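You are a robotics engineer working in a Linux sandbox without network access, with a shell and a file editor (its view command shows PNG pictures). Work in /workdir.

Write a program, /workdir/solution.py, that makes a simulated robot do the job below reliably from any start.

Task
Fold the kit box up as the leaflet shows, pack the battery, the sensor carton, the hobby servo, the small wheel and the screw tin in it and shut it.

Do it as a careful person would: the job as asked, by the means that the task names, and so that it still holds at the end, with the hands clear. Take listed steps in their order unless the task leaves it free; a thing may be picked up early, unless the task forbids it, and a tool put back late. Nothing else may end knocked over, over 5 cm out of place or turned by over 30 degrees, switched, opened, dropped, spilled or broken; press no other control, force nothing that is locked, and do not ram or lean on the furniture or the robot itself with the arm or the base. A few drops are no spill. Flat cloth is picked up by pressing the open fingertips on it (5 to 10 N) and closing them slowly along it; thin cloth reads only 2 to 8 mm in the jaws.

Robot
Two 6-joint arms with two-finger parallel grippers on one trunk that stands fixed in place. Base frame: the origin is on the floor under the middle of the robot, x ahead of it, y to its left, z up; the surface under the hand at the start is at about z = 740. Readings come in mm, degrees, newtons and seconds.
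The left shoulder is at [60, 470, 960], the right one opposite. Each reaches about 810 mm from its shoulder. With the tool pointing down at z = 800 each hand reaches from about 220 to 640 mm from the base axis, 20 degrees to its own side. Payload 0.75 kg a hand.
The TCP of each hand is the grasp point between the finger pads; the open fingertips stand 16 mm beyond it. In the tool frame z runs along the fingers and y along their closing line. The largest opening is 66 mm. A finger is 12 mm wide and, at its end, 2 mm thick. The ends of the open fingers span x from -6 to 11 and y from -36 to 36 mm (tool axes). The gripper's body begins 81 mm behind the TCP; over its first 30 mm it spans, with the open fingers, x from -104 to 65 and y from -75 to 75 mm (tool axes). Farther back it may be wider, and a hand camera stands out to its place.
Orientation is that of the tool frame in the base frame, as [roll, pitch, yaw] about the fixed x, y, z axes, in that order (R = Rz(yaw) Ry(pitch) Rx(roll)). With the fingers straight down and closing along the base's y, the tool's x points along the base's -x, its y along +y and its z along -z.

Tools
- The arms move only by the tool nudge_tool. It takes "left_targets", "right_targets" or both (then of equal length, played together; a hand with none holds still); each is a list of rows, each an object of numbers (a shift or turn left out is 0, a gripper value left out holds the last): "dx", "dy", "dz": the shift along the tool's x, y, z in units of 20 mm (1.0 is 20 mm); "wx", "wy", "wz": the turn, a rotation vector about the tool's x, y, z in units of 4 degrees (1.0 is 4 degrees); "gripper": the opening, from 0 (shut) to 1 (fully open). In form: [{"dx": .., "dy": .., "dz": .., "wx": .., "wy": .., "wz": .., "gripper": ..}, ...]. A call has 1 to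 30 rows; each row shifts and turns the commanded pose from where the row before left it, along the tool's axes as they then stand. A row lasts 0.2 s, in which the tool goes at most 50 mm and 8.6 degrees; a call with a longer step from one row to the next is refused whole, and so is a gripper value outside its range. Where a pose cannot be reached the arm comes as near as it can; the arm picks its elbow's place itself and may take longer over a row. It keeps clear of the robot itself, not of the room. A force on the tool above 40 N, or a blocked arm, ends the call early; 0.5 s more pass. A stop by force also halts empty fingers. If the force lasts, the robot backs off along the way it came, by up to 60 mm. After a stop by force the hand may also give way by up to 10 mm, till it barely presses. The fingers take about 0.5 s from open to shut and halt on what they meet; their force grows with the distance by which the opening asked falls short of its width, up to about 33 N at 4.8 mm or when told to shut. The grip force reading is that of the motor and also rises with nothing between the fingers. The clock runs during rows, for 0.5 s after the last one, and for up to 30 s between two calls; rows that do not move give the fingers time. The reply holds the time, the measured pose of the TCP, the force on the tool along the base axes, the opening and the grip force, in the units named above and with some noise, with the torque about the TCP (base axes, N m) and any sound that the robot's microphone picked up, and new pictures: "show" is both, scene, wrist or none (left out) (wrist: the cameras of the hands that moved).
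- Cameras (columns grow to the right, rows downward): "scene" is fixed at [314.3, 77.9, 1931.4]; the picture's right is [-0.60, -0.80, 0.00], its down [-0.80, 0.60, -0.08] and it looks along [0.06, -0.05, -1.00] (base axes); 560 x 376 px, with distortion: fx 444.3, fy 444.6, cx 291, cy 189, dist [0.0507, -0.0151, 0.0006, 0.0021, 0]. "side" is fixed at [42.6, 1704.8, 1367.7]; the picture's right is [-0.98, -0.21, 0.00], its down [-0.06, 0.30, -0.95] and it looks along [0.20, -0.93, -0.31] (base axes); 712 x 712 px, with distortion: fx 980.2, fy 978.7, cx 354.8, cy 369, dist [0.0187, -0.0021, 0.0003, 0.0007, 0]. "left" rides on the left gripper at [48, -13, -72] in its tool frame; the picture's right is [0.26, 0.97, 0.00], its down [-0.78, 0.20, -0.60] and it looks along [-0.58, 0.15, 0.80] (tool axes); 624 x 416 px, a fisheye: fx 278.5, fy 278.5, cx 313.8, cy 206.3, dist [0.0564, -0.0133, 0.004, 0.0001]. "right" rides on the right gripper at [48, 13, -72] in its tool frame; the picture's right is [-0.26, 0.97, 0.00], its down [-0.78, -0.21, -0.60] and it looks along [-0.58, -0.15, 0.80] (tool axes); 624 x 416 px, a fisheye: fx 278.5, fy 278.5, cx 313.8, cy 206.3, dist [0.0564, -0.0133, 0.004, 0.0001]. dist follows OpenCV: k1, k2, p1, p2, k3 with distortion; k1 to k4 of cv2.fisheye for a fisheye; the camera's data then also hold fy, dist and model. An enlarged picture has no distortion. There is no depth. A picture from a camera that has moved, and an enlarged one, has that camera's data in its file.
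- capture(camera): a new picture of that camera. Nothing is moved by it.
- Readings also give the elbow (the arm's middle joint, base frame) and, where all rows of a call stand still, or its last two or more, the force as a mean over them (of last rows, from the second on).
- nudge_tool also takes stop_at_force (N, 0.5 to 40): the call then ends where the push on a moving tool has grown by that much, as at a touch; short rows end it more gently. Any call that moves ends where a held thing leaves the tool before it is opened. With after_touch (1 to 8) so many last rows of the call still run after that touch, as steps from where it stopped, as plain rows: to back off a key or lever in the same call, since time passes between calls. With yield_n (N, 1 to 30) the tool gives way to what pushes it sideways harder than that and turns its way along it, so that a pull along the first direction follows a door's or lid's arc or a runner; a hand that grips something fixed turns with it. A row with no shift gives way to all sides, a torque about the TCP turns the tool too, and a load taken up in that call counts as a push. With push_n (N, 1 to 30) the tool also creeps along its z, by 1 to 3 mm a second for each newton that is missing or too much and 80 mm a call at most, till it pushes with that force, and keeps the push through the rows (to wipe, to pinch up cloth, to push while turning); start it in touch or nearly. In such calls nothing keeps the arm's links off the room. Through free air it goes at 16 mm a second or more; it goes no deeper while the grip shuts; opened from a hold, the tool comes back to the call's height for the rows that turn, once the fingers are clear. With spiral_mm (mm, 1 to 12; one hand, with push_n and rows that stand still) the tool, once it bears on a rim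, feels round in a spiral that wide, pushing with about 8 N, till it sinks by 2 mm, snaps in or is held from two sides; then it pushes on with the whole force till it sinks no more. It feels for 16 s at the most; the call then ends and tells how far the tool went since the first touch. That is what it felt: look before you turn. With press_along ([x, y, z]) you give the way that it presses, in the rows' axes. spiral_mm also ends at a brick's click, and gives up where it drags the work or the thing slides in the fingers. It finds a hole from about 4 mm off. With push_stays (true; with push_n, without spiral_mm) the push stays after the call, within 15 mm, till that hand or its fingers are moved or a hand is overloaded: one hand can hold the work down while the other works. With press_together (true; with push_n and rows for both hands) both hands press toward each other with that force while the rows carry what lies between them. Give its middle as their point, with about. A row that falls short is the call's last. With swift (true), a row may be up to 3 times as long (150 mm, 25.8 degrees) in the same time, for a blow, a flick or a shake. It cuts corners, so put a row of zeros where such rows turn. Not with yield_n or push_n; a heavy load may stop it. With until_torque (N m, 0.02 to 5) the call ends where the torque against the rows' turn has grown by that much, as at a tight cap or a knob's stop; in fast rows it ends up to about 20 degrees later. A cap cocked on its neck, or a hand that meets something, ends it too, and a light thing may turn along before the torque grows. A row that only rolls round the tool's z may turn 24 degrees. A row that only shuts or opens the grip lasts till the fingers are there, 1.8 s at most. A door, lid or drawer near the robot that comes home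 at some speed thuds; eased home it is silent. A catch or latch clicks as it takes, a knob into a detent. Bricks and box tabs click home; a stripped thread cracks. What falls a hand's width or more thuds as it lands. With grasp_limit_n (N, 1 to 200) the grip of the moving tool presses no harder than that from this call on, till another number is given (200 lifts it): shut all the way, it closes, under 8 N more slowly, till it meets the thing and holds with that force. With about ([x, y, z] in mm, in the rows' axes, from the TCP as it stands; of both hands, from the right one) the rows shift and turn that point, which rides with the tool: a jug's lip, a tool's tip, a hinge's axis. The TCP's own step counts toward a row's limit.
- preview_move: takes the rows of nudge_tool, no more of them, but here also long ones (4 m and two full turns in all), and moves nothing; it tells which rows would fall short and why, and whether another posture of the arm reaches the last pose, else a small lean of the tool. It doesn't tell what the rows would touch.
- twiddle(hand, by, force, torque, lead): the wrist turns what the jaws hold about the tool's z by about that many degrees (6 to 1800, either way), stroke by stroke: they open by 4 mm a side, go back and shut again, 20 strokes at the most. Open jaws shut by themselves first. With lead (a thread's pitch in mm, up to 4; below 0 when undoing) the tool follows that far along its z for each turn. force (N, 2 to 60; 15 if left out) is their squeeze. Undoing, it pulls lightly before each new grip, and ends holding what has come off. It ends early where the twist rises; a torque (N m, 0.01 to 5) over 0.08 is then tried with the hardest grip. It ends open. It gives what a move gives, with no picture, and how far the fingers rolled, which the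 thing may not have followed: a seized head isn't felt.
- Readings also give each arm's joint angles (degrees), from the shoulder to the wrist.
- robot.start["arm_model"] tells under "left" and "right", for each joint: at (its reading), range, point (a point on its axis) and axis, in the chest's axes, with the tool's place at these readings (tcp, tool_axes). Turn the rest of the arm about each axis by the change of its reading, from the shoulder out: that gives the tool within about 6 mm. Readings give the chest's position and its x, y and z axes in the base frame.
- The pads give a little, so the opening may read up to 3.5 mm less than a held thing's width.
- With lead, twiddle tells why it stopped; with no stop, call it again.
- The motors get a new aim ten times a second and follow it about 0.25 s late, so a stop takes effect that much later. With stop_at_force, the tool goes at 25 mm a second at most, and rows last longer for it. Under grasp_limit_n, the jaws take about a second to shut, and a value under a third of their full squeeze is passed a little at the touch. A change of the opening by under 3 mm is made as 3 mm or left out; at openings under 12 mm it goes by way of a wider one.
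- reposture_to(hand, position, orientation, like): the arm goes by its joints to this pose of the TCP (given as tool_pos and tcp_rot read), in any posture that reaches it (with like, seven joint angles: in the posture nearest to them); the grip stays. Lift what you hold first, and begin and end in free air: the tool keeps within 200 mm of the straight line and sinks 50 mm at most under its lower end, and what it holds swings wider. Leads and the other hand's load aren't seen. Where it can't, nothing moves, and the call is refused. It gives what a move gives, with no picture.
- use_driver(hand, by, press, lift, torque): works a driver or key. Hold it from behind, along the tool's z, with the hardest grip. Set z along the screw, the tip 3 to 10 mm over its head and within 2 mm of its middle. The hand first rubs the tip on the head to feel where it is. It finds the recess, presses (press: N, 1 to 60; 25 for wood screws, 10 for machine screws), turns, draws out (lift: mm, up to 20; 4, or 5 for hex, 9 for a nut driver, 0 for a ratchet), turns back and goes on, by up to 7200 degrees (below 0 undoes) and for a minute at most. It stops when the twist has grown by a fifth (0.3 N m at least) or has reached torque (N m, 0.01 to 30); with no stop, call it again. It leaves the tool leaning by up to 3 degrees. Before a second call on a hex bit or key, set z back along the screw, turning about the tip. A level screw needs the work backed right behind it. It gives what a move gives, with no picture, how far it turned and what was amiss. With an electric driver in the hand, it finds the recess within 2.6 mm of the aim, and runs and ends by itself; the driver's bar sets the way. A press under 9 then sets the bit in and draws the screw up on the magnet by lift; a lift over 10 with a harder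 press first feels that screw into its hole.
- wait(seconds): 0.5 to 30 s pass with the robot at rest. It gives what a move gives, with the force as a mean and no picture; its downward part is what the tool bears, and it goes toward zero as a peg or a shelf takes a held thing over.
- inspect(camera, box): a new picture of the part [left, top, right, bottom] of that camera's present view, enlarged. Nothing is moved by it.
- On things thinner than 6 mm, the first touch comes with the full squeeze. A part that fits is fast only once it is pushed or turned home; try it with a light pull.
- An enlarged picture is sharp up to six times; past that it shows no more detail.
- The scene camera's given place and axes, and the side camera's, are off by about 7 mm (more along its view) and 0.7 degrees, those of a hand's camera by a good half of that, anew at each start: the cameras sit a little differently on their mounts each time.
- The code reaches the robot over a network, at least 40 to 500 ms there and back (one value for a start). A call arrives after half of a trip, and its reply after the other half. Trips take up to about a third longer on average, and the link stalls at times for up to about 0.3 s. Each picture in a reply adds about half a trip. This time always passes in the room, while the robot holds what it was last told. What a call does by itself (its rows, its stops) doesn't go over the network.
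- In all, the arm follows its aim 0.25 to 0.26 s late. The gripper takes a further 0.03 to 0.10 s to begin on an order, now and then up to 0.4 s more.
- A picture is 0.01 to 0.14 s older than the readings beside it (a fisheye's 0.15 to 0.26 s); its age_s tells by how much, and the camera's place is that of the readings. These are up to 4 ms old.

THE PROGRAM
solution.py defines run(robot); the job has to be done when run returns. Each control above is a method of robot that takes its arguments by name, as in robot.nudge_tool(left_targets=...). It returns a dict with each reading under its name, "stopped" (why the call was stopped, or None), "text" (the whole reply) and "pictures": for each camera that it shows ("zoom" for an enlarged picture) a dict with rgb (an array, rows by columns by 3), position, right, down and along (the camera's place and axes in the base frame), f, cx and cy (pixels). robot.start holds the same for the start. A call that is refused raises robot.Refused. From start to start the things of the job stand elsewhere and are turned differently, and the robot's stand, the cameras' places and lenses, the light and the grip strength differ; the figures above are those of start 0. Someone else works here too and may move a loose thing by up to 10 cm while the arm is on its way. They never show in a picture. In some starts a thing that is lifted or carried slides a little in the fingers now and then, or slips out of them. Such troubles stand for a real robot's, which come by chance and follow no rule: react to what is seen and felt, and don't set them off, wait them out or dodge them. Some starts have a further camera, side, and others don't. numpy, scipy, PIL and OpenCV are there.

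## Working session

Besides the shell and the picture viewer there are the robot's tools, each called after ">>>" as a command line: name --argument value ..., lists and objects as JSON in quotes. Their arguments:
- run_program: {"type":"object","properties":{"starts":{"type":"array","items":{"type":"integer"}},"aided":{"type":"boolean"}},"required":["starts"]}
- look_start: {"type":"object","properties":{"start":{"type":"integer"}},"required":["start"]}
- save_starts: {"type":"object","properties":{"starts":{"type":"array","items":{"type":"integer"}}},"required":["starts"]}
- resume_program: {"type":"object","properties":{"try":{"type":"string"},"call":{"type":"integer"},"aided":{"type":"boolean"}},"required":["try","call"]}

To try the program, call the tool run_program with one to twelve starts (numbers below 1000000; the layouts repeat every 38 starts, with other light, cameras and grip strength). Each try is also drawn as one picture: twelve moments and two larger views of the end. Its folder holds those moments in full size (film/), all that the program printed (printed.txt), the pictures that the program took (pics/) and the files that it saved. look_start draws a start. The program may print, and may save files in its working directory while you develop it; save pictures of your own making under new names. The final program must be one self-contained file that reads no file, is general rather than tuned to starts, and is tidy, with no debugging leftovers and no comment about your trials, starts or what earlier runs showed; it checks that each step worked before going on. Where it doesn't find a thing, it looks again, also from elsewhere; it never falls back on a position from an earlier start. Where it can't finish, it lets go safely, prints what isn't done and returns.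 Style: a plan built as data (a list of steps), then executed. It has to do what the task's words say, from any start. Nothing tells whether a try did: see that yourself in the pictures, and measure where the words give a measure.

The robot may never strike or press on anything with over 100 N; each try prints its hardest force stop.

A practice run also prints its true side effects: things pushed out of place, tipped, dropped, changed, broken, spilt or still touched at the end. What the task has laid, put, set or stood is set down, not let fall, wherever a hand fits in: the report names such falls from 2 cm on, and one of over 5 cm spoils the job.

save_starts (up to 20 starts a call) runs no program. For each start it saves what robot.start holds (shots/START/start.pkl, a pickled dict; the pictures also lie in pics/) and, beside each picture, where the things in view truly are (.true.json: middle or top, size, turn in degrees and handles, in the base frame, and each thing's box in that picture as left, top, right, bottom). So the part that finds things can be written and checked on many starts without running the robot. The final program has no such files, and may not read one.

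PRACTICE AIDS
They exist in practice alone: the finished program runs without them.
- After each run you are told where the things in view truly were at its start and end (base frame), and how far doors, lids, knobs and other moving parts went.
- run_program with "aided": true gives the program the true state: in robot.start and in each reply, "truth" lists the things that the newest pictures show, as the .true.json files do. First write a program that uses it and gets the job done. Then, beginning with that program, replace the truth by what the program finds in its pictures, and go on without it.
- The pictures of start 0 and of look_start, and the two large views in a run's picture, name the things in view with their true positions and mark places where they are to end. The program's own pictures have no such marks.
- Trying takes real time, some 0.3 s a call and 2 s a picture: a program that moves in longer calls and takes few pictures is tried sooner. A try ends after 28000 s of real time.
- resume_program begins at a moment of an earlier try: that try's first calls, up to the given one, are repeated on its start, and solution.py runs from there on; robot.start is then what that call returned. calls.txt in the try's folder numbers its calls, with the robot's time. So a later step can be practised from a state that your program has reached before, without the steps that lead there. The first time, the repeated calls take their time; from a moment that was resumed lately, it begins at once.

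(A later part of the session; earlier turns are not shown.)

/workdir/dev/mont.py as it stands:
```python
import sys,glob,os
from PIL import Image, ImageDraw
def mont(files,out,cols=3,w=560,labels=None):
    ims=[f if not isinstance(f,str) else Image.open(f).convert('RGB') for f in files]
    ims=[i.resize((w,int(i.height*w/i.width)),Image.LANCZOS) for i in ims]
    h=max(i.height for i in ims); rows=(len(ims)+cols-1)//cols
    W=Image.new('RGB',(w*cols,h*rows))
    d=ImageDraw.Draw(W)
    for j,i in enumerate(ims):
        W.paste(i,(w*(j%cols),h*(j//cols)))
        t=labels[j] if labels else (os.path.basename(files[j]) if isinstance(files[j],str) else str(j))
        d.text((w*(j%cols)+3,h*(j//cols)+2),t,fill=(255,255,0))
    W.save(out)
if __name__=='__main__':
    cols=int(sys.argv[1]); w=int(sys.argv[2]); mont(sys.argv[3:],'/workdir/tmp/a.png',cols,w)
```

```bash
cd /workdir && cat src/g_paths.py; cat dev/harness.py
```

```text
# ---------------------------------------------------------------- paths that fold card
# A crease keeps about 0.6 of the angle at which it was held, so each is bent well past its goal.

LID = LID_END - END - WALL
HIGH = 55.0                                    # height of the folded walls
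KEEPS = .6


def polar(r, angle):
    return r * vec(cosd(angle), sind(angle))


def lean(box, toward, angle, camera):
    """Tool axes of a hand that leans toward one side of the box with its camera on another."""
    return box.R @ aim(-Z * cosd(angle) - vec(*toward, 0) * sind(angle), vec(*camera, 0))


def finger_reach(R, sign, toward, height=None):
    """How far a finger stands out from its tip's inner edge in a direction: at the tip, or at a height over it."""
    edges = np.array([(x, sign * y, 0) for x in (4.9, -4.9) for y in (0, 2.5)]) @ R.T
    if height is not None:
        slopes = np.array([(x, sign * y, -1) for x in (.21, -.35) for y in (.09, .42)]) @ R.T
        edges = edges + slopes * ((height - edges[:, 2]) / slopes[:, 2])[:, None]
    return (edges @ toward).max()


def touching(p, R, force=0, **options):
    """The way at which the lowest corner of the shut fingertips lies on a level face at p."""
    return Way(p + R[:, 0] * 4.85 * np.clip(R[2, 0] / .2, -1, 1), R, 0, -Z * force, **options)


def moment(length, angle, rest=0):
    """What a crease of this length takes to bend, N mm."""
    return length * max(1.05, .67 + .0065 * angle) * np.clip((angle - rest) / (10 + .7 * rest), 0, 1)


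class Cut:
    """The upright plane across a crease that lies on the table; u points outward, the fingers close along it."""

    def __init__(self, box, at, out, camera, pitch=0):
        self.origin, self.u, self.camera = box.point(*at, 0), box.R @ vec(*out, 0), box.R @ vec(*camera, 0)
        self.upright = aim(-Z * cosd(pitch) - self.camera * sind(pitch), self.camera)
        self.corner = 4.85 * np.tan(np.radians(pitch))

    def v(self, u, z):
        return self.u * u + Z * z

    def R(self, tilt):
        return rot(np.cross(Z, self.u) * tilt) @ self.upright

    def way(self, u, z, tilt, half, push=(0, 0), **options):
        """The hand leans outward by tilt; the point (u, z) lies outward of the fingertips' middle by half."""
        R = self.R(tilt)
        p = self.origin + self.v(u - half * cosd(tilt), z + half * sind(tilt)) - R[:, 2] * self.corner
        return Way(p, R, push=self.v(*push), **options)

    def finger(self, arm, side):
        """Where the outer (1) or the inner (-1) fingertip is, as (u, z)."""
        p, R = arm.pose()
        p = p + R[:, 1] * np.sign(R[:, 1] @ self.u) * side * arm.width / 2 + R[:, 2] * self.corner - self.origin
        return vec(p @ self.u, p[2])

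    def bent(self, arm):
        """The angle of a panel that lies against the outer finger."""
        u, z = self.finger(arm, 1) + (1.5, -CARD / 2)
        return np.degrees(np.arctan2(z, u) + np.arcsin(CARD / 2 / np.hypot(u, z)))


def pinch_ways(cut, width, rest, turn, landed=8.5):
    """One fingertip pins the card inside the crease, the other grips the panel's cut edge and swings it up."""
    inside, rise, wide = 8.5, width * sind(rest), min(OPENING, width + 15)

    def at(z, tilt, opening, force=0, pull=0, **options):
        return cut.way(-inside, z + 2.5 * sind(max(tilt, 0)), -tilt, -opening / 2, (-pull, -force), **options)

    def span(tilt):
        return landed * cosd(tilt) + np.sqrt(width ** 2 - (rise + landed * sind(tilt)) ** 2)

    land = [at(12 + rise, -2, wide, grip=wide), at(5, -2, wide, step=4), at(CARD, -2, wide, 24, step=1)]
    swing = [at(CARD, -2, span(0), 29, 4, grip=span(0) - 13, step=3, dwell=4), at(CARD, 4, span(4) - 1, 29, 4, step=4),
             at(CARD, turn, span(turn) - 3, 27, 6, step=7, dwell=5), at(CARD, turn, span(turn) - 3, 12, 3, dwell=1),
             at(CARD + 2, turn * .8, wide, grip=wide, step=5), at(10, turn / 2, wide, step=8), at(45, 0, wide)]
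    return land, swing


def bend_ways(cut, width, length, rest, most, press):
    """The outer finger pushes a raised panel over by its edge, then by its face; and the way back."""
    def way(q, push=(0, 0), **options):
        return cut.way(*q, 4, OPENING / 2, push, **options)

    def at(angle, depth, share=1., down=0., extra=0., **options):
        under, M = vec(0, CARD / 2) + polar(CARD / 2, angle - 90), moment(length, angle, rest)
        if angle <= 90:
            inward = max(M / width, np.interp(angle, (35, 60), (6, 0)))
            q = under + polar(width, angle) - (0, depth)
            push = vec(-inward, max(0, M / width - inward * sind(angle)) * cosd(angle) - down)
        else:
            q = under + polar(width - depth, angle)
            push = (polar(1, angle + 90) - polar(min(.5, (angle - 90) / 100), angle)) * M / (width - depth)
        return way(q, push * share + polar(extra, angle + 90), **options)

    depth = min(14, width * sind(rest) - 1)
    u, z = polar(width, min(rest, 90)) - (0, depth)
    bend = [way((u + 7, z + depth + 15), grip=OPENING), way((u + 7, z + 3), step=10), way((u + 6, z), step=3),
            at(rest, depth, step=2.5, dwell=1)]
    for angle in np.linspace(rest, most, int((most - rest) / 7) + 2)[1:]:
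        bend.append(at(angle, np.interp(angle, (55, 90), (depth, 14)),
                       down=np.interp(angle, (45, 65), (0, 4 * (depth < 13))), step=8))
    if press:
        bend.append(at(most + 1, 14, extra=press, step=.25))
    end = KEEPS * most
    back = [at(angle, 14, .8 * (angle - end) / (most - end), step=12) for angle in np.linspace(most, end, 7)[1:]]
    u = max(0, width * cosd(end)) + 10
    return bend, back + [way((u, width - 14), step=10), way((u, width + 25))]


def square_ways(cut):
    """The outer finger nudges a wall that leans outward upright."""
    def at(u, z, force=0, **options):
        return cut.way(u, z, 4, OPENING / 2, (-force, 0), **options)
    return [at(18, 72, grip=OPENING), at(18, 38, step=12), at(-2, 38, 3, step=4, dwell=4), at(10, 38, step=4), at(12, 75)]


def ear_ways(box, side, end, rest, most=148, r=44., height=14.):
    """One finger sweeps a side wall's ear inward, low down; and the way back."""
    R = Cut(box, (0, 0), (side, 0), (0, end), 20).R(6)
    sign = np.sign(R[:, 1] @ box.R[:, 0] * side)

    def finger(p, opening, **options):
        return Way(p - R[:, 1] * sign * opening / 2, R, opening, **options)

    def at(angle, opening, share, off=0., **options):
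        ahead = box.R @ vec(-side * cosd(angle), -end * sind(angle), 0)
        reach = max(finger_reach(R, sign, ahead), finger_reach(R, sign, ahead, 50 - height))
        p = box.point(side * (SIDE - r * sind(angle)), end * (EAR + r * cosd(angle)), height)
        push = ahead * share * moment(47, angle + 45) / r
        return finger(p - ahead * (reach + CARD / 2 + off), opening, push=push, **options)

    outside = box.point(side * (SIDE + 54), end * (EAR + np.interp(rest, (-62, -45), (2, 30))), height)
    bend = [finger(outside + Z * 65, OPENING), finger(outside, OPENING),
            finger(box.point(side * (SIDE + 25), end * (EAR + 34), height), OPENING, step=10)]
    bend += [at(a, np.interp(a, (10, 70), (OPENING, 30)), 1, step=9) for a in np.linspace(0, most, 14)]
    last = KEEPS * most - 5
    back = [at(a, 30, .9 * (a - last) / (most - last), step=14) for a in np.linspace(most, last, 5)[1:]]
    clear = at(last, 30, 0, 8)
    return bend, back + [clear, Way(clear.p + Z * 60, R)]


def inner_point(front, over, r, off=0.):
    """A point on the inner wall's outer face, r from its crease; over: the sum of the two upper creases."""
    return (vec(0, CARD / 2) + polar(WALL, front) + polar(6.7, front + over / 2) + polar(r, front + over)
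            + polar(CARD / 2 + off, front + over - 90))


def raise_ways(cut, rise):
    """The outer finger pushes front wall and inner wall up together by the raised far edge."""
    def at(u, z, push=(0, 0), tilt=4, **options):
        return cut.way(u, z, tilt, OPENING / 2, push, **options)

    length, depth = 109., min(12, rise - .5)
    ways = [at(length + 8, rise + 35, grip=OPENING), at(length + 8, rise - depth + 3, step=10),
            at(length + 7, rise - depth, step=3), at(length, rise - depth, (-6, 0), step=2.5, dwell=2)]
    for angle in np.linspace(np.degrees(rise / length), 60, 8)[1:]:
        inward = np.interp(angle, (20, 50), (6, 3))
        push = -inward, (2 - inward * sind(angle)) / cosd(angle) - 2 * (angle > 35)
        q = polar(length, angle) - (0, np.interp(angle, (35, 60), (depth, 12)))
        ways.append(at(*q, push, step=5 if angle < 15 else 8))
    for front, over, tilt in ((70, 10, 6), (85, 15, 10), (88, 25, 14), (88, 40, 18)):
        past = front + over > 90
        r = 50 - 14 * past
        q = inner_point(front, over, r) - (0, 14 * (not past))
        ways.append(at(*q, polar(230 / (r + 6 + WALL * cosd(over)), front + over + 90), tilt, step=10))
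    ways[-1].dwell = 8
    return ways + [at(10, 85, tilt=10, step=14), at(50, 85, step=14), at(80, 80, step=14), at(80, 130)]


def roll_ways(cut, front, over, r=38.):
    """The inner finger rolls the inner wall over the ears while the outer one backs the front wall."""
    def at(front, over, tilt, force, opening=None, off=0., **options):
        angle = front + over
        q = inner_point(front, over, r, off) if angle > 90 else inner_point(front, over, 50.1, off) - (0, 50.1 - r)
        q = q + (2.3, -1) if angle < 155 else q
        opening = opening or (2 - q[0]) / cosd(tilt)
        return cut.way(*q, tilt, -opening / 2, polar(force, angle + 90), grip=opening, **options)

    def behind(front, force=0, off=0., **options):
        q = polar(38, front) + polar(CARD / 2 + off, front - 90) + (0, CARD / 2)
        return cut.way(*q, 45, OPENING / 2, polar(force, front + 90), grip=OPENING, **options)

    if over < 55:
        first = at(front, over, 24, 0, OPENING, 9)
        ways = [Way(first.p + Z * 40, first.R, OPENING), first, at(front, over, 24, 1, OPENING, step=4)]
        ways += [at(a, b, 24, force, opening, step=step, dwell=2 * (b in (55, 92))) for a, b, force, opening, step in (
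            (68, over + 8, 2.5, OPENING, 10), (82, 35, 3.5, OPENING, 10), (88, 55, 6, OPENING, 8),
            (88, 75, 8, OPENING, 7), (88, 92, 10, 60, 7), (89, 110, 10, None, 5)) if a >= front and b > over]
    else:
        first = behind(front, 0, 6, step=10)
        ways = [Way(first.p + cut.v(45, 45), first.R, OPENING), first, behind(65, 3, step=5), behind(78, 5, step=5),
                behind(88, 6, step=5, dwell=2), at(89, 92, 30, 3, step=7), at(89, 110, 22, 5, step=5)]
    return ways + [at(90, 135, 16, 8, step=5, dwell=2), at(90, 155, 8, 4, step=5), at(90, 170, 0, 0, step=4, dwell=1)]


def clamp_way(cut, tilt, z, lift=0):
    """The fingers shut on the double wall; leaning outward, they draw the inner wall up."""
    return cut.way(-3.3, z, tilt, 0, (0, lift), grip=0, step=4, dwell=5)


def lid_point(back, lid, r, off=0.):
    """A point (y, z) on the lid's middle plane, r from its crease and off toward its inner side."""
    return vec(END, CARD / 2) + polar(WALL, back) + polar(r, back + lid) + polar(off, back + lid + 90)


def loosen_ways(box, near, most=56):
    """The lid is lifted by its flap and put back, after which its edge stands clear of the table."""
    cut = Cut(box, (0, 0), (0, 1), (near, 0))

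    def at(angle, **options):
        q = lid_point(angle / 2, angle / 2, LID) + polar(22, 90 + angle / 4)
        return cut.way(*q, -angle / 4, 0, **options)

    grasp = [Way(at(0).p + Z * 60, at(0).R, 54), at(0, step=10), at(0, grip=0, dwell=6)]
    lift = [at(angle, step=14) for angle in np.linspace(0, most, 6)[1:]]
    free = at(most * KEEPS, grip=60, dwell=2)
    return grasp, lift, [at(most * KEEPS, step=14), free, Way(free.p + box.R @ vec(0, 10, 70), at(0).R, step=14)]


def lid_ways(box, near, rest):
    """One finger pushes the lid up by its edge, then over by its face, while the other backs the back wall."""
    R = Cut(box, (0, 0), (0, 1), (near, 0)).R(30)
    rear = np.sign(R[:, 1] @ box.R[:, 1])

    def at(back, lid, r, opening, push=(0, 0), off=0., **options):
        ahead = box.R @ vec(0, *polar(1, max(back + lid, 85) + 90))
        if back + lid > 85:
            p = box.point(0, *lid_point(back, lid, r, -CARD / 2)) - ahead * (finger_reach(R, -rear, ahead) + off)
        else:
            p = box.point(0, *lid_point(back, lid, LID + 1, -CARD / 2)) - Z * (LID - r)
            p = p - ahead * (finger_reach(R, -rear, ahead, LID - r) + off)
        if lid > 60:
            opening = min(opening, (END + 2.5 - box.local(p)[1]) / cosd(30))
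        return Way(p + R[:, 1] * rear * opening / 2, R, opening, box.R @ vec(0, *push), **options)

    start = sum(rest)
    if start < 60:
        r = LID - min(25, lid_point(*rest, LID)[1] - 9)
        first = at(*rest, r, 0, off=32)
        over = [Way(first.p + Z * 90, R, 0), first, at(*rest, r, 0, off=16, step=6),
                at(*rest, r, 0, (-3, 0), off=5, step=3, dwell=2)]
        for angle in np.linspace(start, 90, 13)[1:]:
            push = np.interp(angle, (30, 60), (-3, -1.5)), np.interp(angle, (10, 30), (.7, 0))
            over.append(at(angle * .8, angle * .2, np.interp(angle, (60, 90), (r, 130)),
                           np.interp(angle, (40, 80), (0, OPENING)), push, max(0, 6 - angle / 4),
                           step=8 if angle < 20 else 16))
    else:
        first = at(*rest, 120, OPENING, off=30)
        over = [Way(first.p + box.R @ vec(0, 30, 50), R, OPENING), first, at(*rest, 110, OPENING, (-1, 0), step=8)]
    over += [at(82, 20, 90, OPENING, (-2, 0), step=14), at(88, 24, 52, OPENING, (-3, -1), step=12),
             at(90, 32, 52, OPENING, (-4.5, -1), step=5, dwell=3)]
    down = [at(90, lid, r, OPENING, polar(3.8, 180 + lid) - (1, 0), step=4) for lid, r in ((45, 54), (58, 56), (71, 57))]
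    return over + down[:2], down[2]


def tuck_ways(box, near, flap, lid=71, r=26.):
    """The shut fingers bend the flap in under the half-shut lid and lead it behind the front wall."""
    R = Cut(box, (0, 0), (0, -1), (near, 0)).R(27)
    inner = np.sign(R[:, 1] @ box.R[:, 1])

    def at(lid, flap, force=0., down=0., off=0., **options):
        angle = 90 + lid + flap
        ahead = box.R @ vec(0, *polar(1, angle + 90))
        p = box.point(0, *(lid_point(90, lid, LID) + polar(r, angle) + polar(CARD / 2 + off, angle - 90)))
        return Way(p - ahead * finger_reach(R, inner, ahead), R, 0, box.R @ vec(0, force, -down), **options)

    last = 183 - lid
    ways = [at(lid, flap, off=30), at(lid, flap, step=6)]
    ways += [at(lid, a, np.interp(a, (flap, last), (2, 12)), step=4) for a in np.linspace(flap, last, 5)[1:]]
    ways[-1].dwell = 4
    return ways + [at(a, 183 - a, 12, 1, step=5) for a in (76, 80.5)]


def rake_ways(p, to, R):
    """The shut fingertips press on the top of a thing; and draw it along, the hand coming upright as it goes."""
    along, upright = unit(to - p), aim(-Z, R[:, 0])
    turn = rotvec(upright @ R.T)
    land = [touching(p + along * 20 + Z * 45, R), touching(p + Z * 20, R, step=10), touching(p + Z * 6, R, step=6),
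            touching(p, R, 9, step=1.5, dwell=1)]
    drag = [touching(p + (to - p) * t, rot(turn * t) @ R, 9, step=10) for t in (.04, .35, .7, 1)]
    for way in drag:
        way.push = way.push + 4 * along
    return land, drag + [touching(to + Z * 2, upright, step=1), touching(to + Z * 45, upright, step=12)]

# ================================================================ dev harness (not in the final program)
import json, pickle, time, os, traceback
from PIL import Image
np.set_printoptions(precision=1, suppress=True, linewidth=200)
_out = open('out.txt', 'w')
def say(*a): print(*a, file=_out, flush=True)
NAMES = {'front': 'front wall', 'top': 'wall top', 'inner': 'inner wall', 'back': 'back wall', 'lid': 'lid', 'flap': 'lid flap'}
for _s, _w in ((1, 'right'), (-1, 'left')):
    NAMES.update({('side', _s): _w + ' side', ('front ear', _s): _w + ' front ear', ('back ear', _s): _w + ' back ear', ('wing', _s): _w + ' lid wing'})
def short(name): return name if isinstance(name, str) else ('R' if name[1] > 0 else 'L') + ''.join(w[0] for w in name[0].split())
class Spy:
    def __init__(s, robot, n=0):
        s._r = robot; s.start = robot.start; s.Refused = robot.Refused; s.n = n; s.truth = {}; s.fresh = set(); s.log = open('log.jsonl', 'w'); s.note(robot.start); s.last = robot.start; s.tag = ''; s.peak = 0
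    def note(s, r):
        if r.get('truth'):
            s.fresh = {t['name'] for t in r['truth']}
            s.truth.update({t['name']: t for t in r['truth']})
    def __getattr__(s, name):
        def f(**k):
            s.n += 1
            try: r = getattr(s._r, name)(**k)
            except s.Refused as e:
                say(s.n, 'REFUSED', name, e); raise
            s.note(r)
            if 'clock' in r: s.last = r
            d = {a: b for a, b in r.items() if a not in ('pictures', 'text')}
            d['n'] = s.n; d['call'] = name; d['tag'] = s.tag; d['pics'] = list(r.get('pictures') or [])
            if not d['pics']: d.pop('truth', None)
            s.log.write(json.dumps(d, default=str) + '\n'); s.log.flush()
            odd = {a: b for a, b in d.items() if not a.startswith(('left_', 'right_', 'chest', 'clock', 'truth', 'n', 'call', 'tag', 'pics', 'stop')) and 'joints allow' not in a and b and name not in ('inspect', 'capture')}
            if odd: say(s.n, '!!', str(odd)[:200])
            return r
        return f
    def true(s, c):
        n = 'kit box ' + NAMES[c]; return '%.0f' % s.truth[n]['now'] if n in s.fresh else '?'
    def folds(s): return ' '.join('%s=%s' % (short(c), s.true(c)) for c in NAMES if s.true(c) not in ('?', '0', '-0'))
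def pack(o):
    t = type(o).__name__
    if t == 'Arm': return ('@arm', o.name)
    if t == 'Hands': return ('@hands', {a.name: dict(a.__dict__) for a in o.arms}, o.clicks)
    if t == 'Item': return ('@item', o.name, o.at, o.score)
    if t in ('Box', 'View'): return ('@' + t, {k: pack(v) for k, v in o.__dict__.items() if k not in ('rgb', 'red', 'blueness', 'hidden')})
    if isinstance(o, dict): return {pack(k): pack(v) for k, v in o.items()}
    if isinstance(o, (list, tuple)): return type(o)(pack(v) for v in o)
    return o
def save(job, i):
    spy = job.hands.robot
    pickle.dump((spy.n, i, spy.truth, {k: pack(v) for k, v in job.__dict__.items()}), open('ck_%d.pkl' % spy.n, 'wb'))
def load(robot, path):
    n, i, truth, d = pickle.load(open('/workdir/runs/' + path, 'rb'))
    spy = Spy(robot, n); spy.truth = {**truth, **spy.truth}
    hands = Hands.__new__(Hands); hands.robot = spy; hands.reply = robot.start; hands.clicks = d['hands'][2]
    for name, a in d['hands'][1].items():
        arm = Arm.__new__(Arm); arm.__dict__.update(a); setattr(hands, name, arm)
    hands.arms = hands.left, hands.right
    def un(o):
        if isinstance(o, tuple) and o and isinstance(o[0], str) and o[0].startswith('@'):
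            if o[0] == '@arm': return getattr(hands, o[1])
            if o[0] == '@hands': return hands
            if o[0] == '@item':
                x, = [it for it in make_items() if it.name == o[1]]; x.at, x.score = o[2:]; return x
            c = globals()[o[0][1:]]; x = c.__new__(c); x.__dict__.update({k: un(v) for k, v in o[1].items()}); return x
        if isinstance(o, dict): return {un(k): un(v) for k, v in o.items()}
        if isinstance(o, (list, tuple)): return type(o)(un(v) for v in o)
        return o
    job = Dev.__new__(Dev); job.__dict__.update({k: un(v) for k, v in d.items()})
    return job, i
def overlay(view, box, name):
    im = cv2.resize((255 * (view.rgb / 255) ** .7).astype('u1'), None, fx=1.5, fy=1.5, interpolation=cv2.INTER_LINEAR)
    rims = visible_rims(view, box)
    if rims:
        good, e = colour_edges(view, *rims[2:], 2.5)
        for a, b, g in zip(rims[2], e, good): cv2.circle(im, tuple(int(c) for c in np.round((a * 1.5 + .25) * 4)), 6, (0, 255, 0) if g and np.linalg.norm(a - b) < 2 else (255, 0, 0), -1, cv2.LINE_AA, 2)
    Image.fromarray(im).save(name, quality=85)
_track = track; _shares = []
def track(*a, **k):
    r = _track(*a, **k); _shares.append(r); return r
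_seen = [None]
class Dev(Job):
    def view(s, arm, way=None, height=110):
        v = _seen[0] = super().view(arm, way, height); spy = s.hands.robot
        pickle.dump((pack(s.box), [(pack(v), cv2.imencode('.png', v.rgb.astype('u1'))[1])], None, spy.truth, spy.fresh), open('v%03d.pkl' % spy.n, 'wb'))
        return v
    def look(s, arm, way=None, creases=(), folds=None, height=110):
        spy = s.hands.robot; _shares.clear(); score = -99; _seen[0] = None
        try:
            score = super().look(arm, way, creases, folds, height); return score
        finally:
            if _seen[0]:
                t = spy.truth.get('kit box'); b = s.box
                say(spy.n, ' look', arm.name[0], b.at, 'err', np.r_[b.at[:2] - t['centre'][:2], wrap(b.at[2] - t['yaw'])] if t else '', 'share %.2f/%d' % (_shares[-1], len(_shares)), 's%.0f' % score if folds else '', ' '.join('%s=%.0f(%s)' % (short(c), b.fold[c], spy.true(c)) for c in creases), '|', spy.folds() if len(creases) else '')
                overlay(_seen[0], b, 'o%03d.jpg' % spy.n)
    def tell(s, tag):
        b = s.box
        say(s.hands.robot.n, '  ', tag, ' | '.join('%s %s F%s w%.0f' % (a.name[0], b.local(a.tip()).round().astype(int), (a.force @ b.R).round().astype(int), a.width) for a in s.hands.arms))
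    def move(s, arm, ways, height=None, **k):
        try: super().move(arm, ways, height, **k)
        finally:
            if arm.push.any() or k.get('grasp_limit_n'): s.tell('miss %s' % ((arm.tip() - arm.goal[0]) @ s.box.R))
            if PEEK and height is None: s.peek('m', *PEEK)
    def items_now(s, items):
        T = s.hands.robot.truth
        for it in items:
            say(s.hands.robot.n, ' item', it.name, it.at, '%.2f' % it.score, 'true', T[it.name]['centre'] if it.name in T else None, T[it.name]['yaw'] if it.name in T else None)
    def search(s, items, scene): super().search(items, scene); s.items_now(items)
    def spot(s, item): arm = super().spot(item); s.items_now([item]); return arm
    def overview(s):
        v = super().overview(); Image.fromarray(v.rgb.astype('u1')).save('s%03d.jpg' % s.hands.robot.n); return v
    def find_again(s):
        super().find_again(); say(s.hands.robot.n, '  found again', s.box.at)
    def rake(s, item, arm):
        a = item.at.copy(); super().rake(item, arm); say(s.hands.robot.n, '  RAKE', item.name, a, item.at)
    def stays(s, item, arm, way):
        r = super().stays(item, arm, way); s.items_now([item]); return r
    def let_go(s):
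        s.peek('trouble'); super().let_go()
    def peek(s, tag, at=(0, 30, 25), half=220):
        spy = s.hands.robot
        if not spy.truth: return
        cam = 'side' if 'side' in FIXED else 'scene'
        v = FIXED[cam]; P = s.box.point(at); u = v.project(P); k = half * v.f[0] / np.linalg.norm(P - v.p); W, H = v.size
        box = [int(max(0, u[0] - k)), int(max(0, u[1] - k * H / W)), int(min(W, u[0] + k)), int(min(H, u[1] + k * H / W))]
        if box[2] - box[0] < 20 or box[3] - box[1] < 20: return
        im = spy.inspect(camera=cam, box=box)['pictures']['zoom']['rgb']
        Image.fromarray((255 * (im / 255.) ** .7).astype('u1')).save('p%03d_%s.jpg' % (spy.n, tag), quality=90)
        say(spy.n, '  peek', tag, spy.folds())
FIXED = {}
PEEK = None
def run(robot):
    global RESUME
    def off(path):
        d = pickle.load(open('/workdir/runs/' + path, 'rb'))[3]['hands'][1]
        return sum(np.linalg.norm(d[a]['reading'][0] - robot.start[a + '_tool_pos']) for a in d)
    if RESUME and robot.start['clock'] > 1:
        RESUME = min(RESUME.split(','), key=off)
        job, first = load(robot, RESUME); FIXED.update(pickle.load(open('/workdir/runs/' + RESUME.split('/')[0] + '/fixed.pkl', 'rb')))
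        for c, d in FIXED.items(): FIXED[c] = View.__new__(View); FIXED[c].__dict__.update(d[1])
    else:
        job, first = Dev(Spy(robot)), 0; FIXED.update({c: View(p) for c, p in robot.start['pictures'].items() if c in ('scene', 'side')})
    pickle.dump(pack(FIXED), open('fixed.pkl', 'wb'))
    spy = job.hands.robot
    try:
        for i, (label, step, *args) in list(enumerate(PLAN))[first:LAST]:
            save(job, i); spy.tag = label; say(spy.n, '== %d %s t=%.0f' % (i, label, spy.last['clock']))
            def logged(job, *args):
                try: getattr(job, step.__name__)(*args)
                except Failed as e:
                    say(spy.n, 'TROUBLE', e, [f.name for f in traceback.extract_tb(e.__traceback__)][1:]); job.tell('at'); raise
            if not attempt(job, label, logged, *args):
                say(spy.n, 'GAVE UP', label); return
        save(job, i + 1); job.let_go(); say(spy.n, 'DONE t=%.0f' % spy.last['clock'])
    except Exception:
        say('CRASH', traceback.format_exc())
```

```bash
cd /workdir && grep -h "!!" runs/071_start1/out.txt runs/071_start15/out.txt | cut -c1-260 | head -12; python3 - <<'E'
import json
for run,n in (('071_start1',95),('071_start15',29)):
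    for l in open(f'runs/{run}/log.jsonl'):
        d=json.loads(l)
        if n-2<=d['n']<=n:
            print(d['n'],d['call'],{k:v for k,v in d.items() if 'reach' in k or 'allow' in k}, d['left_tool_pos'], d['right_tool_pos'], d['left_joint angles'], d['right_joint angles'], d['left_elbow'], d['right_elbow'])
E
python3 dev/mont.py 2 1500 runs/071_start3/o054.jpg runs/071_start3/o055.jpg runs/071_start16/o065.jpg runs/071_start29/o058.jpg; ls runs/071_start3 runs/071_start16 | tr '\n' ' '
```

```text
82 !! {'heard': 'click, click'}
95 !! {'right hand out of reach, approached as far as the arm can': "row 11 (row 11: the arm would meet the robot's body; short by 10.0 mm and 0.0 degrees)"}
108 !! {'right hand out of reach, approached as far as the arm can': "row 11 (row 11: the arm would meet the robot's body; short by 8.0 mm and 0.0 degrees)"}
118 !! {'right hand out of reach, approached as far as the arm can': "row 11 (row 11: the arm would meet the robot's body; short by 10.0 mm and 0.0 degrees)"}
131 !! {'right hand out of reach, approached as far as the arm can': "row 11 (row 11: the arm would meet the robot's body; short by 10.0 mm and 0.0 degrees)"}
29 !! {'left hand out of reach, approached as far as the arm can': "row 12 (row 12: the arm would meet the robot's body; short by 9.0 mm and 1.0 degrees)"}
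40 !! {'left hand out of reach, approached as far as the arm can': "row 12 (row 12: the arm would meet the robot's body; short by 9.0 mm and 1.0 degrees)"}
51 !! {'left hand out of reach, approached as far as the arm can': "row 12 (row 12: the arm would meet the robot's body; short by 9.0 mm and 1.0 degrees)"}
62 !! {'left hand out of reach, approached as far as the arm can': "row 12 (row 12: the arm would meet the robot's body; short by 9.0 mm and 1.0 degrees)"}
93 nudge_tool {"right joints allow a turn about the tool's z of": [230.0, -120.0]} [377.2, 101.1, 758.6] [374.5, -91.0, 883.8] [43.3, 36.9, 0.0, 100.0, 29.6, 31.1, 109.1] [46.1, 22.5, 0.0, 96.0, 14.7, 45.5, -55.8] [226.1, 314.0, 1163.9] [178.0, -348.0, 1213.8]
94 nudge_tool {"right joints allow a turn about the tool's z of": [230.0, -110.0]} [377.2, 101.1, 758.6] [372.8, -92.2, 884.9] [43.3, 36.9, 0.0, 100.0, 29.6, 31.1, 109.1] [46.2, 22.1, 0.0, 96.4, 14.6, 45.4, -55.8] [226.1, 314.0, 1163.9] [176.0, -349.1, 1215.9]
95 nudge_tool {'right hand out of reach, approached as far as the arm can': "row 11 (row 11: the arm would meet the robot's body; short by 10.0 mm and 0.0 degrees)", "left joints allow a turn about the tool's z of": [280.0, -60.0], "right joints allow a turn about the tool's z of": [140.0, -20.0]} [377.4, 101.1, 758.5] [254.9, -60.4, 788.0] [43.2, 36.9, 0.0, 100.3, 30.2, 30.7, 108.6] [63.6, 25.9, 0.0, 115.2, 7.9, 15.3, -39.2] [226.1, 314.0, 1163.9] [141.9, -305.1, 1204.0]
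27 nudge_tool {"right joints allow a turn about the tool's z of": [40.0, -300.0]} [273.6, 129.6, 863.3] [403.2, 6.3, 838.5] [54.3, 12.9, 0.0, 114.1, 10.7, 42.8, -43.7] [50.5, 43.5, 0.0, 68.0, 14.1, 52.3, 130.2] [133.0, 368.0, 1238.9] [218.9, -277.0, 1135.9]
28 nudge_tool {"right joints allow a turn about the tool's z of": [50.0, -300.0]} [273.5, 129.6, 863.5] [400.1, 2.6, 758.2] [54.3, 12.9, 0.0, 114.2, 10.7, 42.8, -43.7] [50.4, 51.0, 0.0, 70.4, 16.5, 43.8, 126.5] [133.0, 368.9, 1239.1] [232.1, -261.1, 1103.0]
29 nudge_tool {'left hand out of reach, approached as far as the arm can': "row 12 (row 12: the arm would meet the robot's body; short by 9.0 mm and 1.0 degrees)", "left joints allow a turn about the tool's z of": [0.0, 0.0]} [255.6, 109.9, 762.9] [400.2, 2.6, 758.1] [59.3, 27.2, 0.0, 116.6, 11.1, 24.3, -41.5] [50.4, 51.0, 0.0, 70.4, 16.4, 43.7, 126.5] [157.1, 306.9, 1199.9] [232.1, -261.1, 1103.0]
runs/071_start16: calls.txt ck_0.pkl ck_12.pkl ck_19.pkl ck_28.pkl ck_46.pkl ck_58.pkl ck_64.pkl film film.png fixed.pkl log.jsonl o020.jpg o024.jpg o028.jpg o030.jpg o036.jpg o040.jpg o046.jpg o047.jpg o051.jpg o058.jpg o059.jpg o064.jpg o065.jpg o066.jpg o072.jpg o073.jpg o074.jpg o079.jpg o080.jpg o081.jpg o086.jpg o087.jpg o088.jpg out.txt p067_trouble.jpg p075_trouble.jpg p082_trouble.jpg p089_trouble.jpg pics printed.txt s003.jpg s071.jpg s078.jpg s085.jpg solution.py v013.pkl v014.pkl v020.pkl v024.pkl v028.pkl v030.pkl v036.pkl v040.pkl v046.pkl v047.pkl v051.pkl v058.pkl v059.pkl v064.pkl v065.pkl v066.pkl v072.pkl v073.pkl v074.pkl v079.pkl v080.pkl v081.pkl v086.pkl v087.pkl v088.pkl  runs/071_start3: calls.txt ck_0.pkl ck_12.pkl ck_21.pkl ck_35.pkl ck_47.pkl ck_53.pkl film film.png fixed.pkl log.jsonl o013.jpg o017.jpg o021.jpg o023.jpg o029.jpg o035.jpg o036.jpg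 o040.jpg o047.jpg o048.jpg o053.jpg o054.jpg o055.jpg o062.jpg o066.jpg o068.jpg o069.jpg o074.jpg o075.jpg o076.jpg o081.jpg o082.jpg o083.jpg out.txt p056_trouble.jpg p070_trouble.jpg p077_trouble.jpg p084_trouble.jpg pics printed.txt s003.jpg s060.jpg s073.jpg s080.jpg solution.py v013.pkl v017.pkl v021.pkl v023.pkl v029.pkl v035.pkl v036.pkl v040.pkl v047.pkl v048.pkl v053.pkl v054.pkl v055.pkl v062.pkl v066.pkl v068.pkl v069.pkl v074.pkl v075.pkl v076.pkl v081.pkl v082.pkl v083.pkl 
```

View /workdir/tmp/a.png

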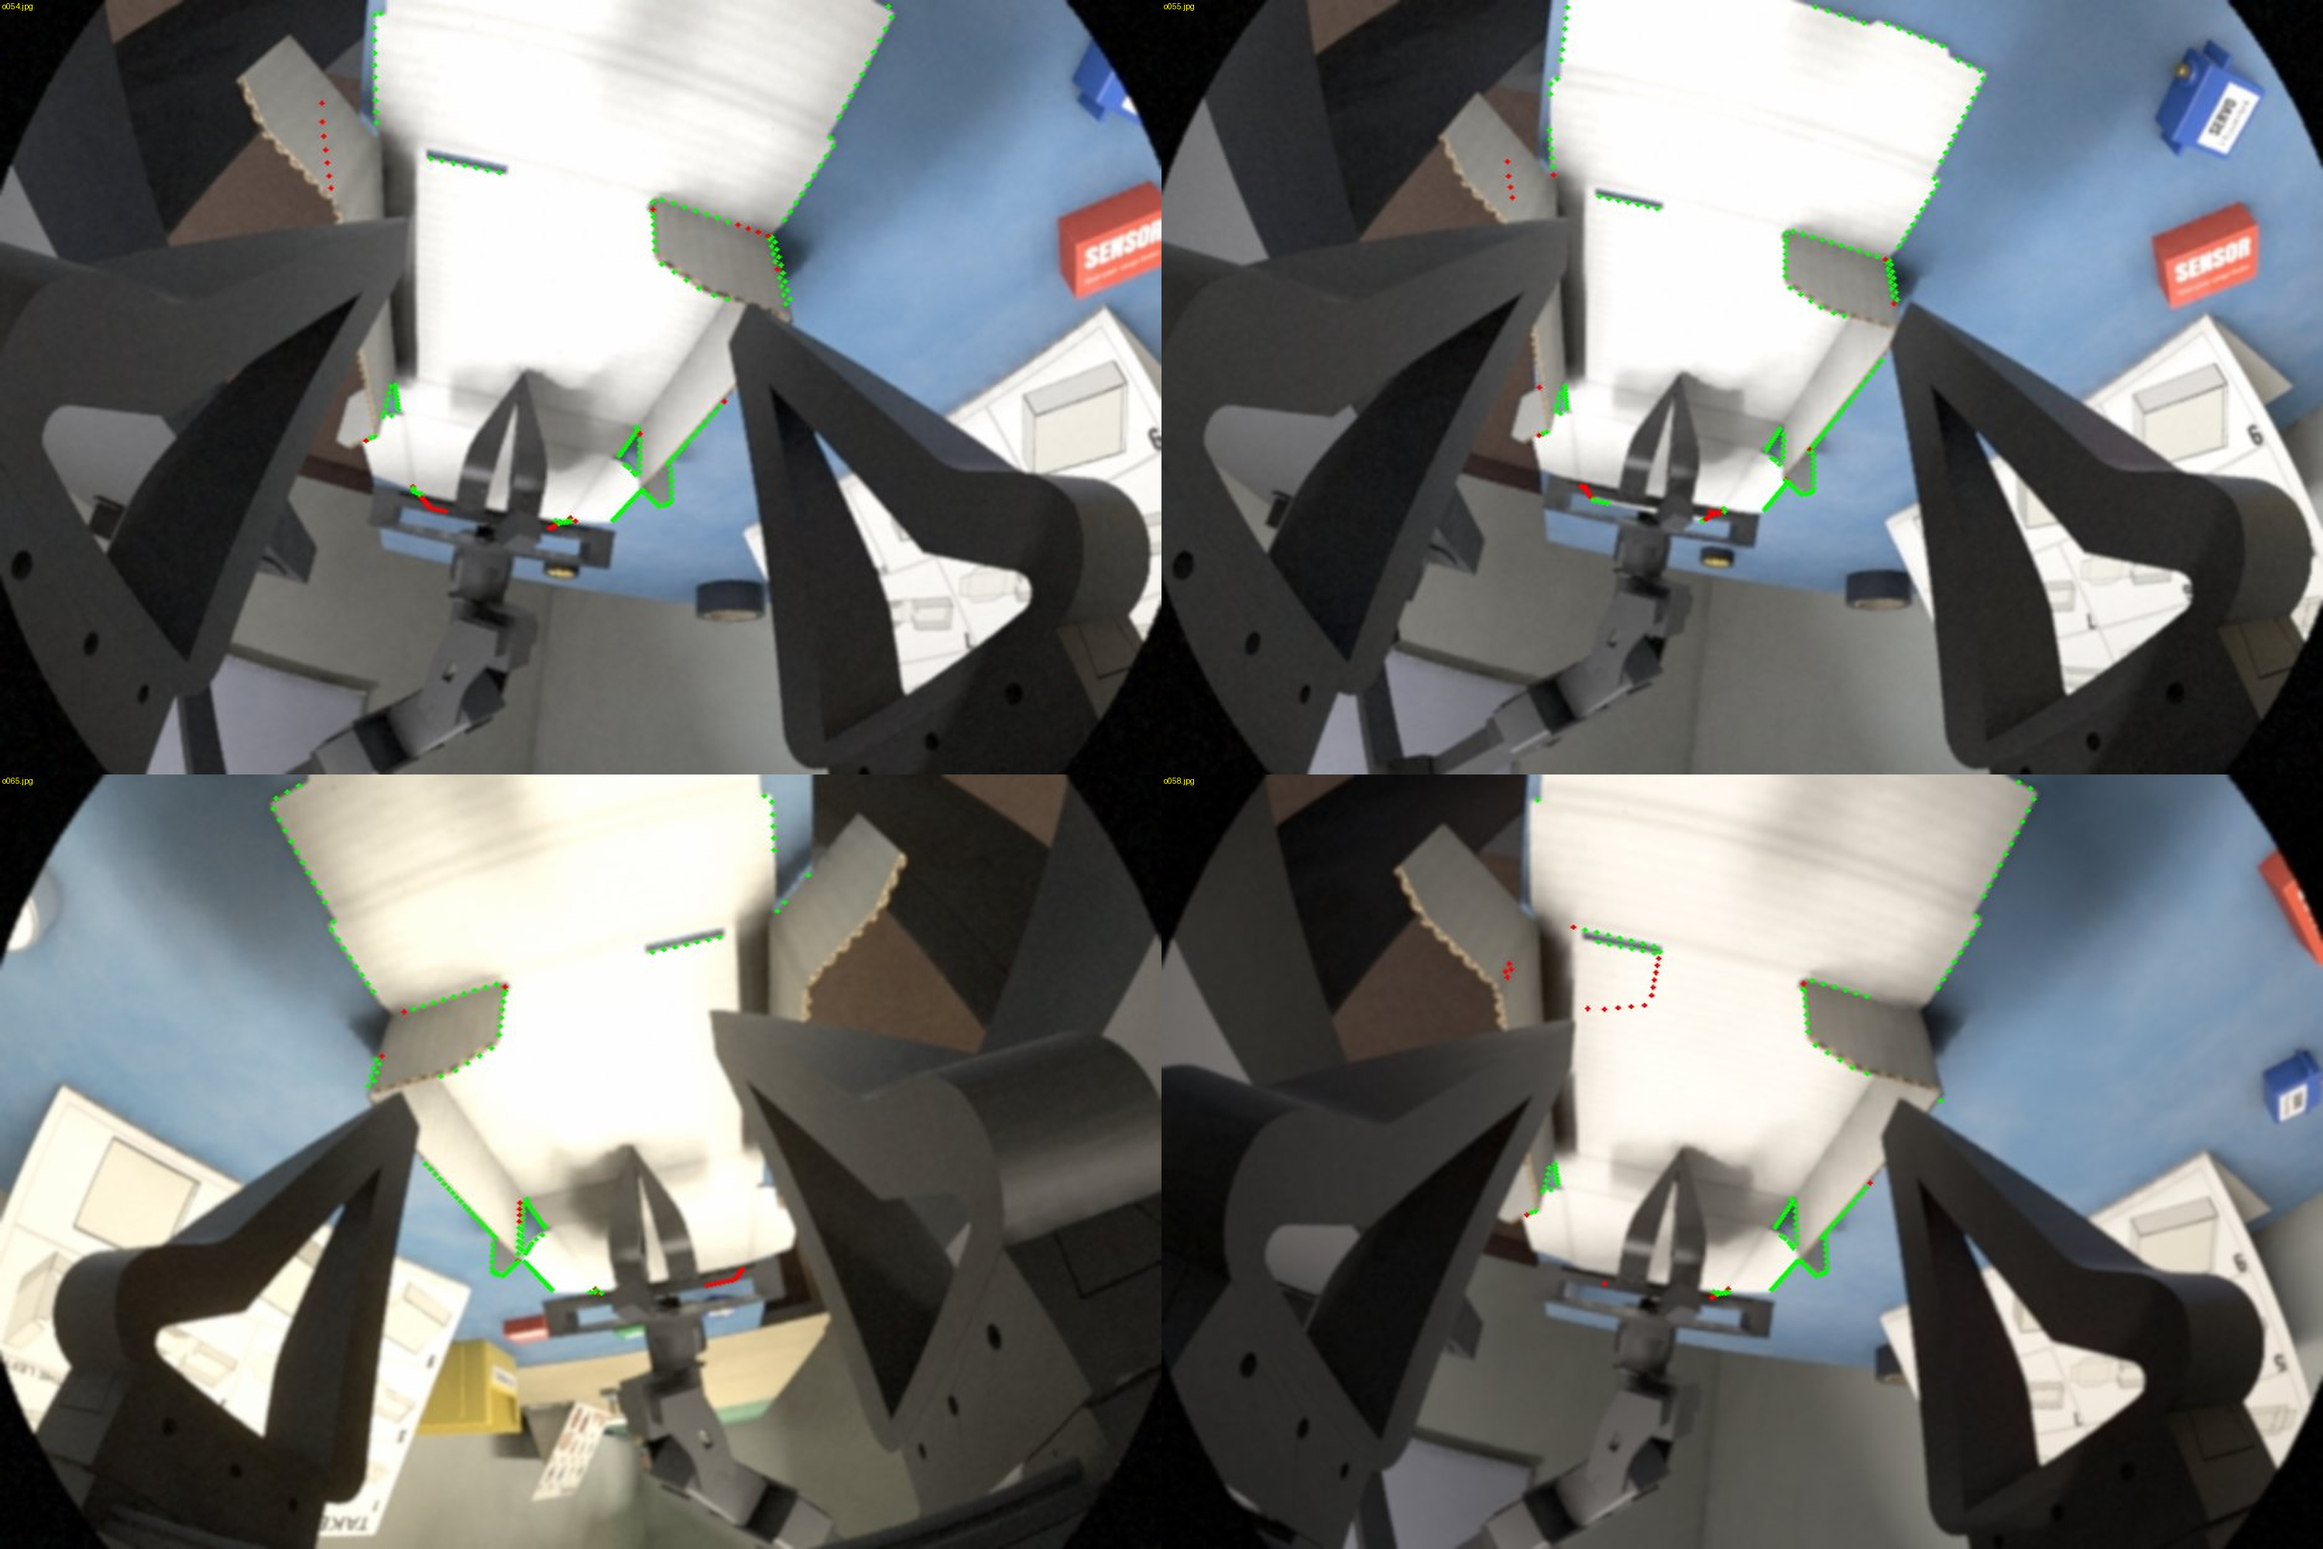

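```bash
cd /workdir && sed -n 1,110p src/c_cam.py; cat dev/off.py; cat src/a_geom.py | sed -n 1,62p
```

```text
# ---------------------------------------------------------------- pictures

class View:
    """One picture with its lens and its place; p and R may be replaced by better values."""

    def __init__(self, pic):
        self.p = np.array(pic['position'], float)
        self.R = nearest_rotation(np.column_stack([pic['right'], pic['down'], pic['along']]))
        self.f, self.c = vec(pic['f'], pic.get('fy', pic['f'])), vec(pic['cx'], pic['cy'])
        self.model, self.k = pic.get('model'), pic.get('dist')
        self.rgb = cv2.GaussianBlur(pic['rgb'].astype(np.float32), (0, 0), .7)
        self.size = vec(*pic['rgb'].shape[1::-1])
        red, blue = self.rgb[..., 0], self.rgb[..., 2]
        self.red, self.blueness = red.copy(), (blue - red) / (blue + red + 20)
        dark = (self.rgb.max(2) < .3 * np.percentile(red, 97)) & (blue < 1.25 * red + 4)
        dark = cv2.morphologyEx(dark.astype(np.float32), cv2.MORPH_OPEN, np.ones((9, 9)))
        self.hidden = cv2.dilate(dark, np.ones((11, 11)))
        self.arm = None
        self.table_hue, self.table_level = self.table_colour()

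    def table_colour(self):
        """Hue and brightness of the blue table, as logarithms."""
        xs, ys = np.meshgrid(np.arange(250, 700, 12.), np.arange(-560, 560, 12.))
        P = np.c_[xs.ravel(), ys.ravel(), np.full(xs.size, TABLE)]
        uv = self.project(P)
        log = np.log(self.sample(self.rgb, uv)[self.inside(uv) & (unit(P - self.p) @ self.R[:, 2] > .3)] + 6)
        if len(log) < 20:
            return vec(-.23, .27), 4.
        blue = log[:, 2] - log[:, 0]
        log = log[blue >= np.percentile(blue, 92) - .2]
        return np.median(log[:, ::2] - log[:, 1:2], 0), np.median(log[:, 1])

    def lens(self, Q):
        """Pixels of points given in the camera's axes."""
        k = self.k
        if self.model == 'fisheye':
            r = np.hypot(Q[..., 0], Q[..., 1]) + 1e-9
            t = np.arctan2(r, Q[..., 2])
            m = Q[..., :2] * (t * np.polyval([k[3], k[2], k[1], k[0], 1], t * t) / r)[..., None]
        else:
            m = Q[..., :2] / np.maximum(Q[..., 2:], 1e-6)
            if self.model:
                x, y = m[..., 0], m[..., 1]
                r2 = np.minimum(x * x + y * y, 2)
                g = np.polyval([k[4], k[1], k[0], 1], r2)
                m = np.stack([x * g + 2 * k[2] * x * y + k[3] * (r2 + 2 * x * x),
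                              y * g + 2 * k[3] * x * y + k[2] * (r2 + 2 * y * y)], -1)
        return m * self.f + self.c

    def project(self, P):
        return self.lens((P - self.p) @ self.R)

    def rays(self, uv):
        uv = np.array(uv, float).reshape(-1, 2)
        m = (uv - self.c) / self.f
        if self.model == 'fisheye':
            d, k = np.linalg.norm(m, axis=1) + 1e-9, self.k
            t = d
            for _ in range(8):
                t = d / np.polyval([k[3], k[2], k[1], k[0], 1], t * t)
            return np.c_[m * (np.sin(t) / d)[:, None], np.cos(t)] @ self.R.T
        Q = np.c_[m, np.ones(len(m))]
        for _ in range(6):
            Q[:, :2] += (uv - self.lens(Q)) / self.f
        return unit(Q) @ self.R.T

    def on_level(self, uv, z):
        d = self.rays(uv)
        return self.p + d * ((z - self.p[2]) / np.minimum(d[:, 2], -1e-3))[:, None]

    def inside(self, uv, rim=3):
        return np.all((uv > rim) & (uv < self.size - 1 - rim), axis=-1)

    def sample(self, image, uv):
        flat = uv.reshape(len(uv), -1, 2).astype(np.float32)
        out = cv2.remap(image, flat[..., 0], flat[..., 1], cv2.INTER_LINEAR, borderValue=0)
        return out.reshape(uv.shape[:-1] + image.shape[2:])

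    def ride_on(self, arm):
        """Notes the arm's state and the camera's given place in the tool's axes."""
        tcp, R = arm.reading
        self.arm, self.q, self.width = arm, arm.q.copy(), arm.width
        self.seat = R.T @ (self.p - tcp) - TIP, R.T @ self.R
        self.place()
        self.hide_fingers()
        return self

    def hide_fingers(self):
        p, R = self.in_tool(self.arm.mount)
        for side in (1, -1):
            rings = [[(x, side * (self.width / 2 + y), -h) for x in (-7 - .35 * h, 7 + .3 * h) for y in (-1, 4 + .42 * h)]
                     for h in (-2, 15, 30, 42, 52, 60, 68)]
            pixels = self.lens((np.array(rings) - p) @ R).astype(np.int32)
            for pair in zip(pixels, pixels[1:]):
                cv2.fillConvexPoly(self.hidden, cv2.convexHull(np.vstack(pair)), 1)

    def in_tool(self, mount):
        D = rot(mount[3:])
        return D @ self.seat[0] + mount[:3], D @ self.seat[1]

    def place(self):
        (p, R), (cp, cR) = self.arm.fk(self.q), self.in_tool(self.arm.mount)
        self.p, self.R = p + R @ cp, R @ cR

    def across(self, P, along, outward):
        """Pixels of edge points and the picture's direction across the edge, pointing outward."""
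        u = self.project(P)
        t = self.project(P + along * .5) - u
        n = unit(np.c_[t[:, 1], -t[:, 0]])
import sys, pickle, glob, json, os, time, numpy as np, cv2
sys.path.insert(0, '/workdir/dev'); import util
for f in sorted(glob.glob('/workdir/src/[a-f]_*.py')): exec(open(f).read())
np.set_printoptions(precision=1, suppress=True, linewidth=200)
def hand_shots():
    for f in sorted(glob.glob('/workdir/runs/054_*/k*.pkl')):
        pic, v, T = pickle.load(open(f, 'rb'))
        if v is None: continue
        view = View(pic); view.p, view.R = v[1]['p'], v[1]['R']
        yield f, view, os.path.basename(f)[5:-4].replace('_', ' '), T
NAMES = {'front': 'front wall', 'top': 'wall top', 'inner': 'inner wall', 'back': 'back wall', 'lid': 'lid', 'flap': 'lid flap'}
for s, w in ((1, 'right'), (-1, 'left')):
    NAMES.update({('side', s): w + ' side', ('front ear', s): w + ' front ear', ('back ear', s): w + ' back ear', ('wing', s): w + ' lid wing'})
def saved(f):
    b, views, creases, T, fresh = pickle.load(open(f, 'rb'))
    box = Box(0, 0, 0); box.__dict__.update(b[1]); out = []
    for d, rgb in views:
        if rgb.ndim < 3: rgb = cv2.imdecode(rgb, 1)
        d = d[1]; pic = dict(position=d['p'], right=d['R'][:, 0], down=d['R'][:, 1], along=d['R'][:, 2], f=d['f'][0], fy=d['f'][1], cx=d['c'][0], cy=d['c'][1], model=d['model'], dist=d['k'], rgb=rgb)
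        v = View(pic); v.rgb = rgb.astype(np.float32); v.red = v.rgb[..., 0].copy(); out.append(v)
    true = {k: T['kit box ' + n]['now'] for k, n in NAMES.items() if 'kit box ' + n in fresh}
    return box, out, creases, true, T
def overlay(view, box):
    from PIL import Image
    im = cv2.resize((255 * (view.rgb / 255) ** .7).astype('u1'), None, fx=2, fy=2, interpolation=cv2.INTER_LINEAR)
    rims = visible_rims(view, box)
    if rims:
        good, e = colour_edges(view, *rims[2:], 2.5)
        for a, b, g in zip(rims[2], e, good): cv2.circle(im, tuple(int(c) for c in np.round((a * 2 + .5) * 4)), 7, (0, 255, 0) if g and np.linalg.norm(a - b) < 1.5 else (255, 0, 0), -1, cv2.LINE_AA, 2)
    return Image.fromarray(im)
def short(name): return name if isinstance(name, str) else ('R' if name[1] > 0 else 'L') + name[0].replace(' ', '_')
import re

import cv2
import numpy as np
from scipy.optimize import least_squares
from scipy.spatial import ConvexHull
from scipy.spatial.transform import Rotation

TABLE = 740.0
X, Y, Z = np.eye(3)


class Failed(Exception):
    """A step did not work and could not be put right."""


def vec(*a):
    return np.array(a, float)


def unit(v):
    v = np.asarray(v, float)
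    return v / (np.linalg.norm(v, axis=-1, keepdims=True) + 1e-12)


def rot(w):
    """Rotation matrix of a rotation vector in degrees."""
    return cv2.Rodrigues(np.radians(np.asarray(w, float)))[0]


def rotvec(R):
    return Rotation.from_matrix(R).as_rotvec(degrees=True)


def nearest_rotation(A):
    u, _, v = np.linalg.svd(np.asarray(A, float))
    return u @ v


def sind(a):
    return np.sin(np.radians(a))


def cosd(a):
    return np.cos(np.radians(a))


def wrap(a, period=360.0):
    return (a + period / 2) % period - period / 2


def lattice(*axes):
    """All points with these coordinates."""
    return np.stack(np.meshgrid(*axes, indexing='ij'), -1).reshape(-1, len(axes)).astype(float)


def aim(fingers, camera):
    """Tool axes with the fingers along one direction and the camera on the side of another."""
    z = unit(fingers)
    x = unit(camera - np.dot(camera, z) * z)
    return np.column_stack([x, np.cross(z, x), z])
```

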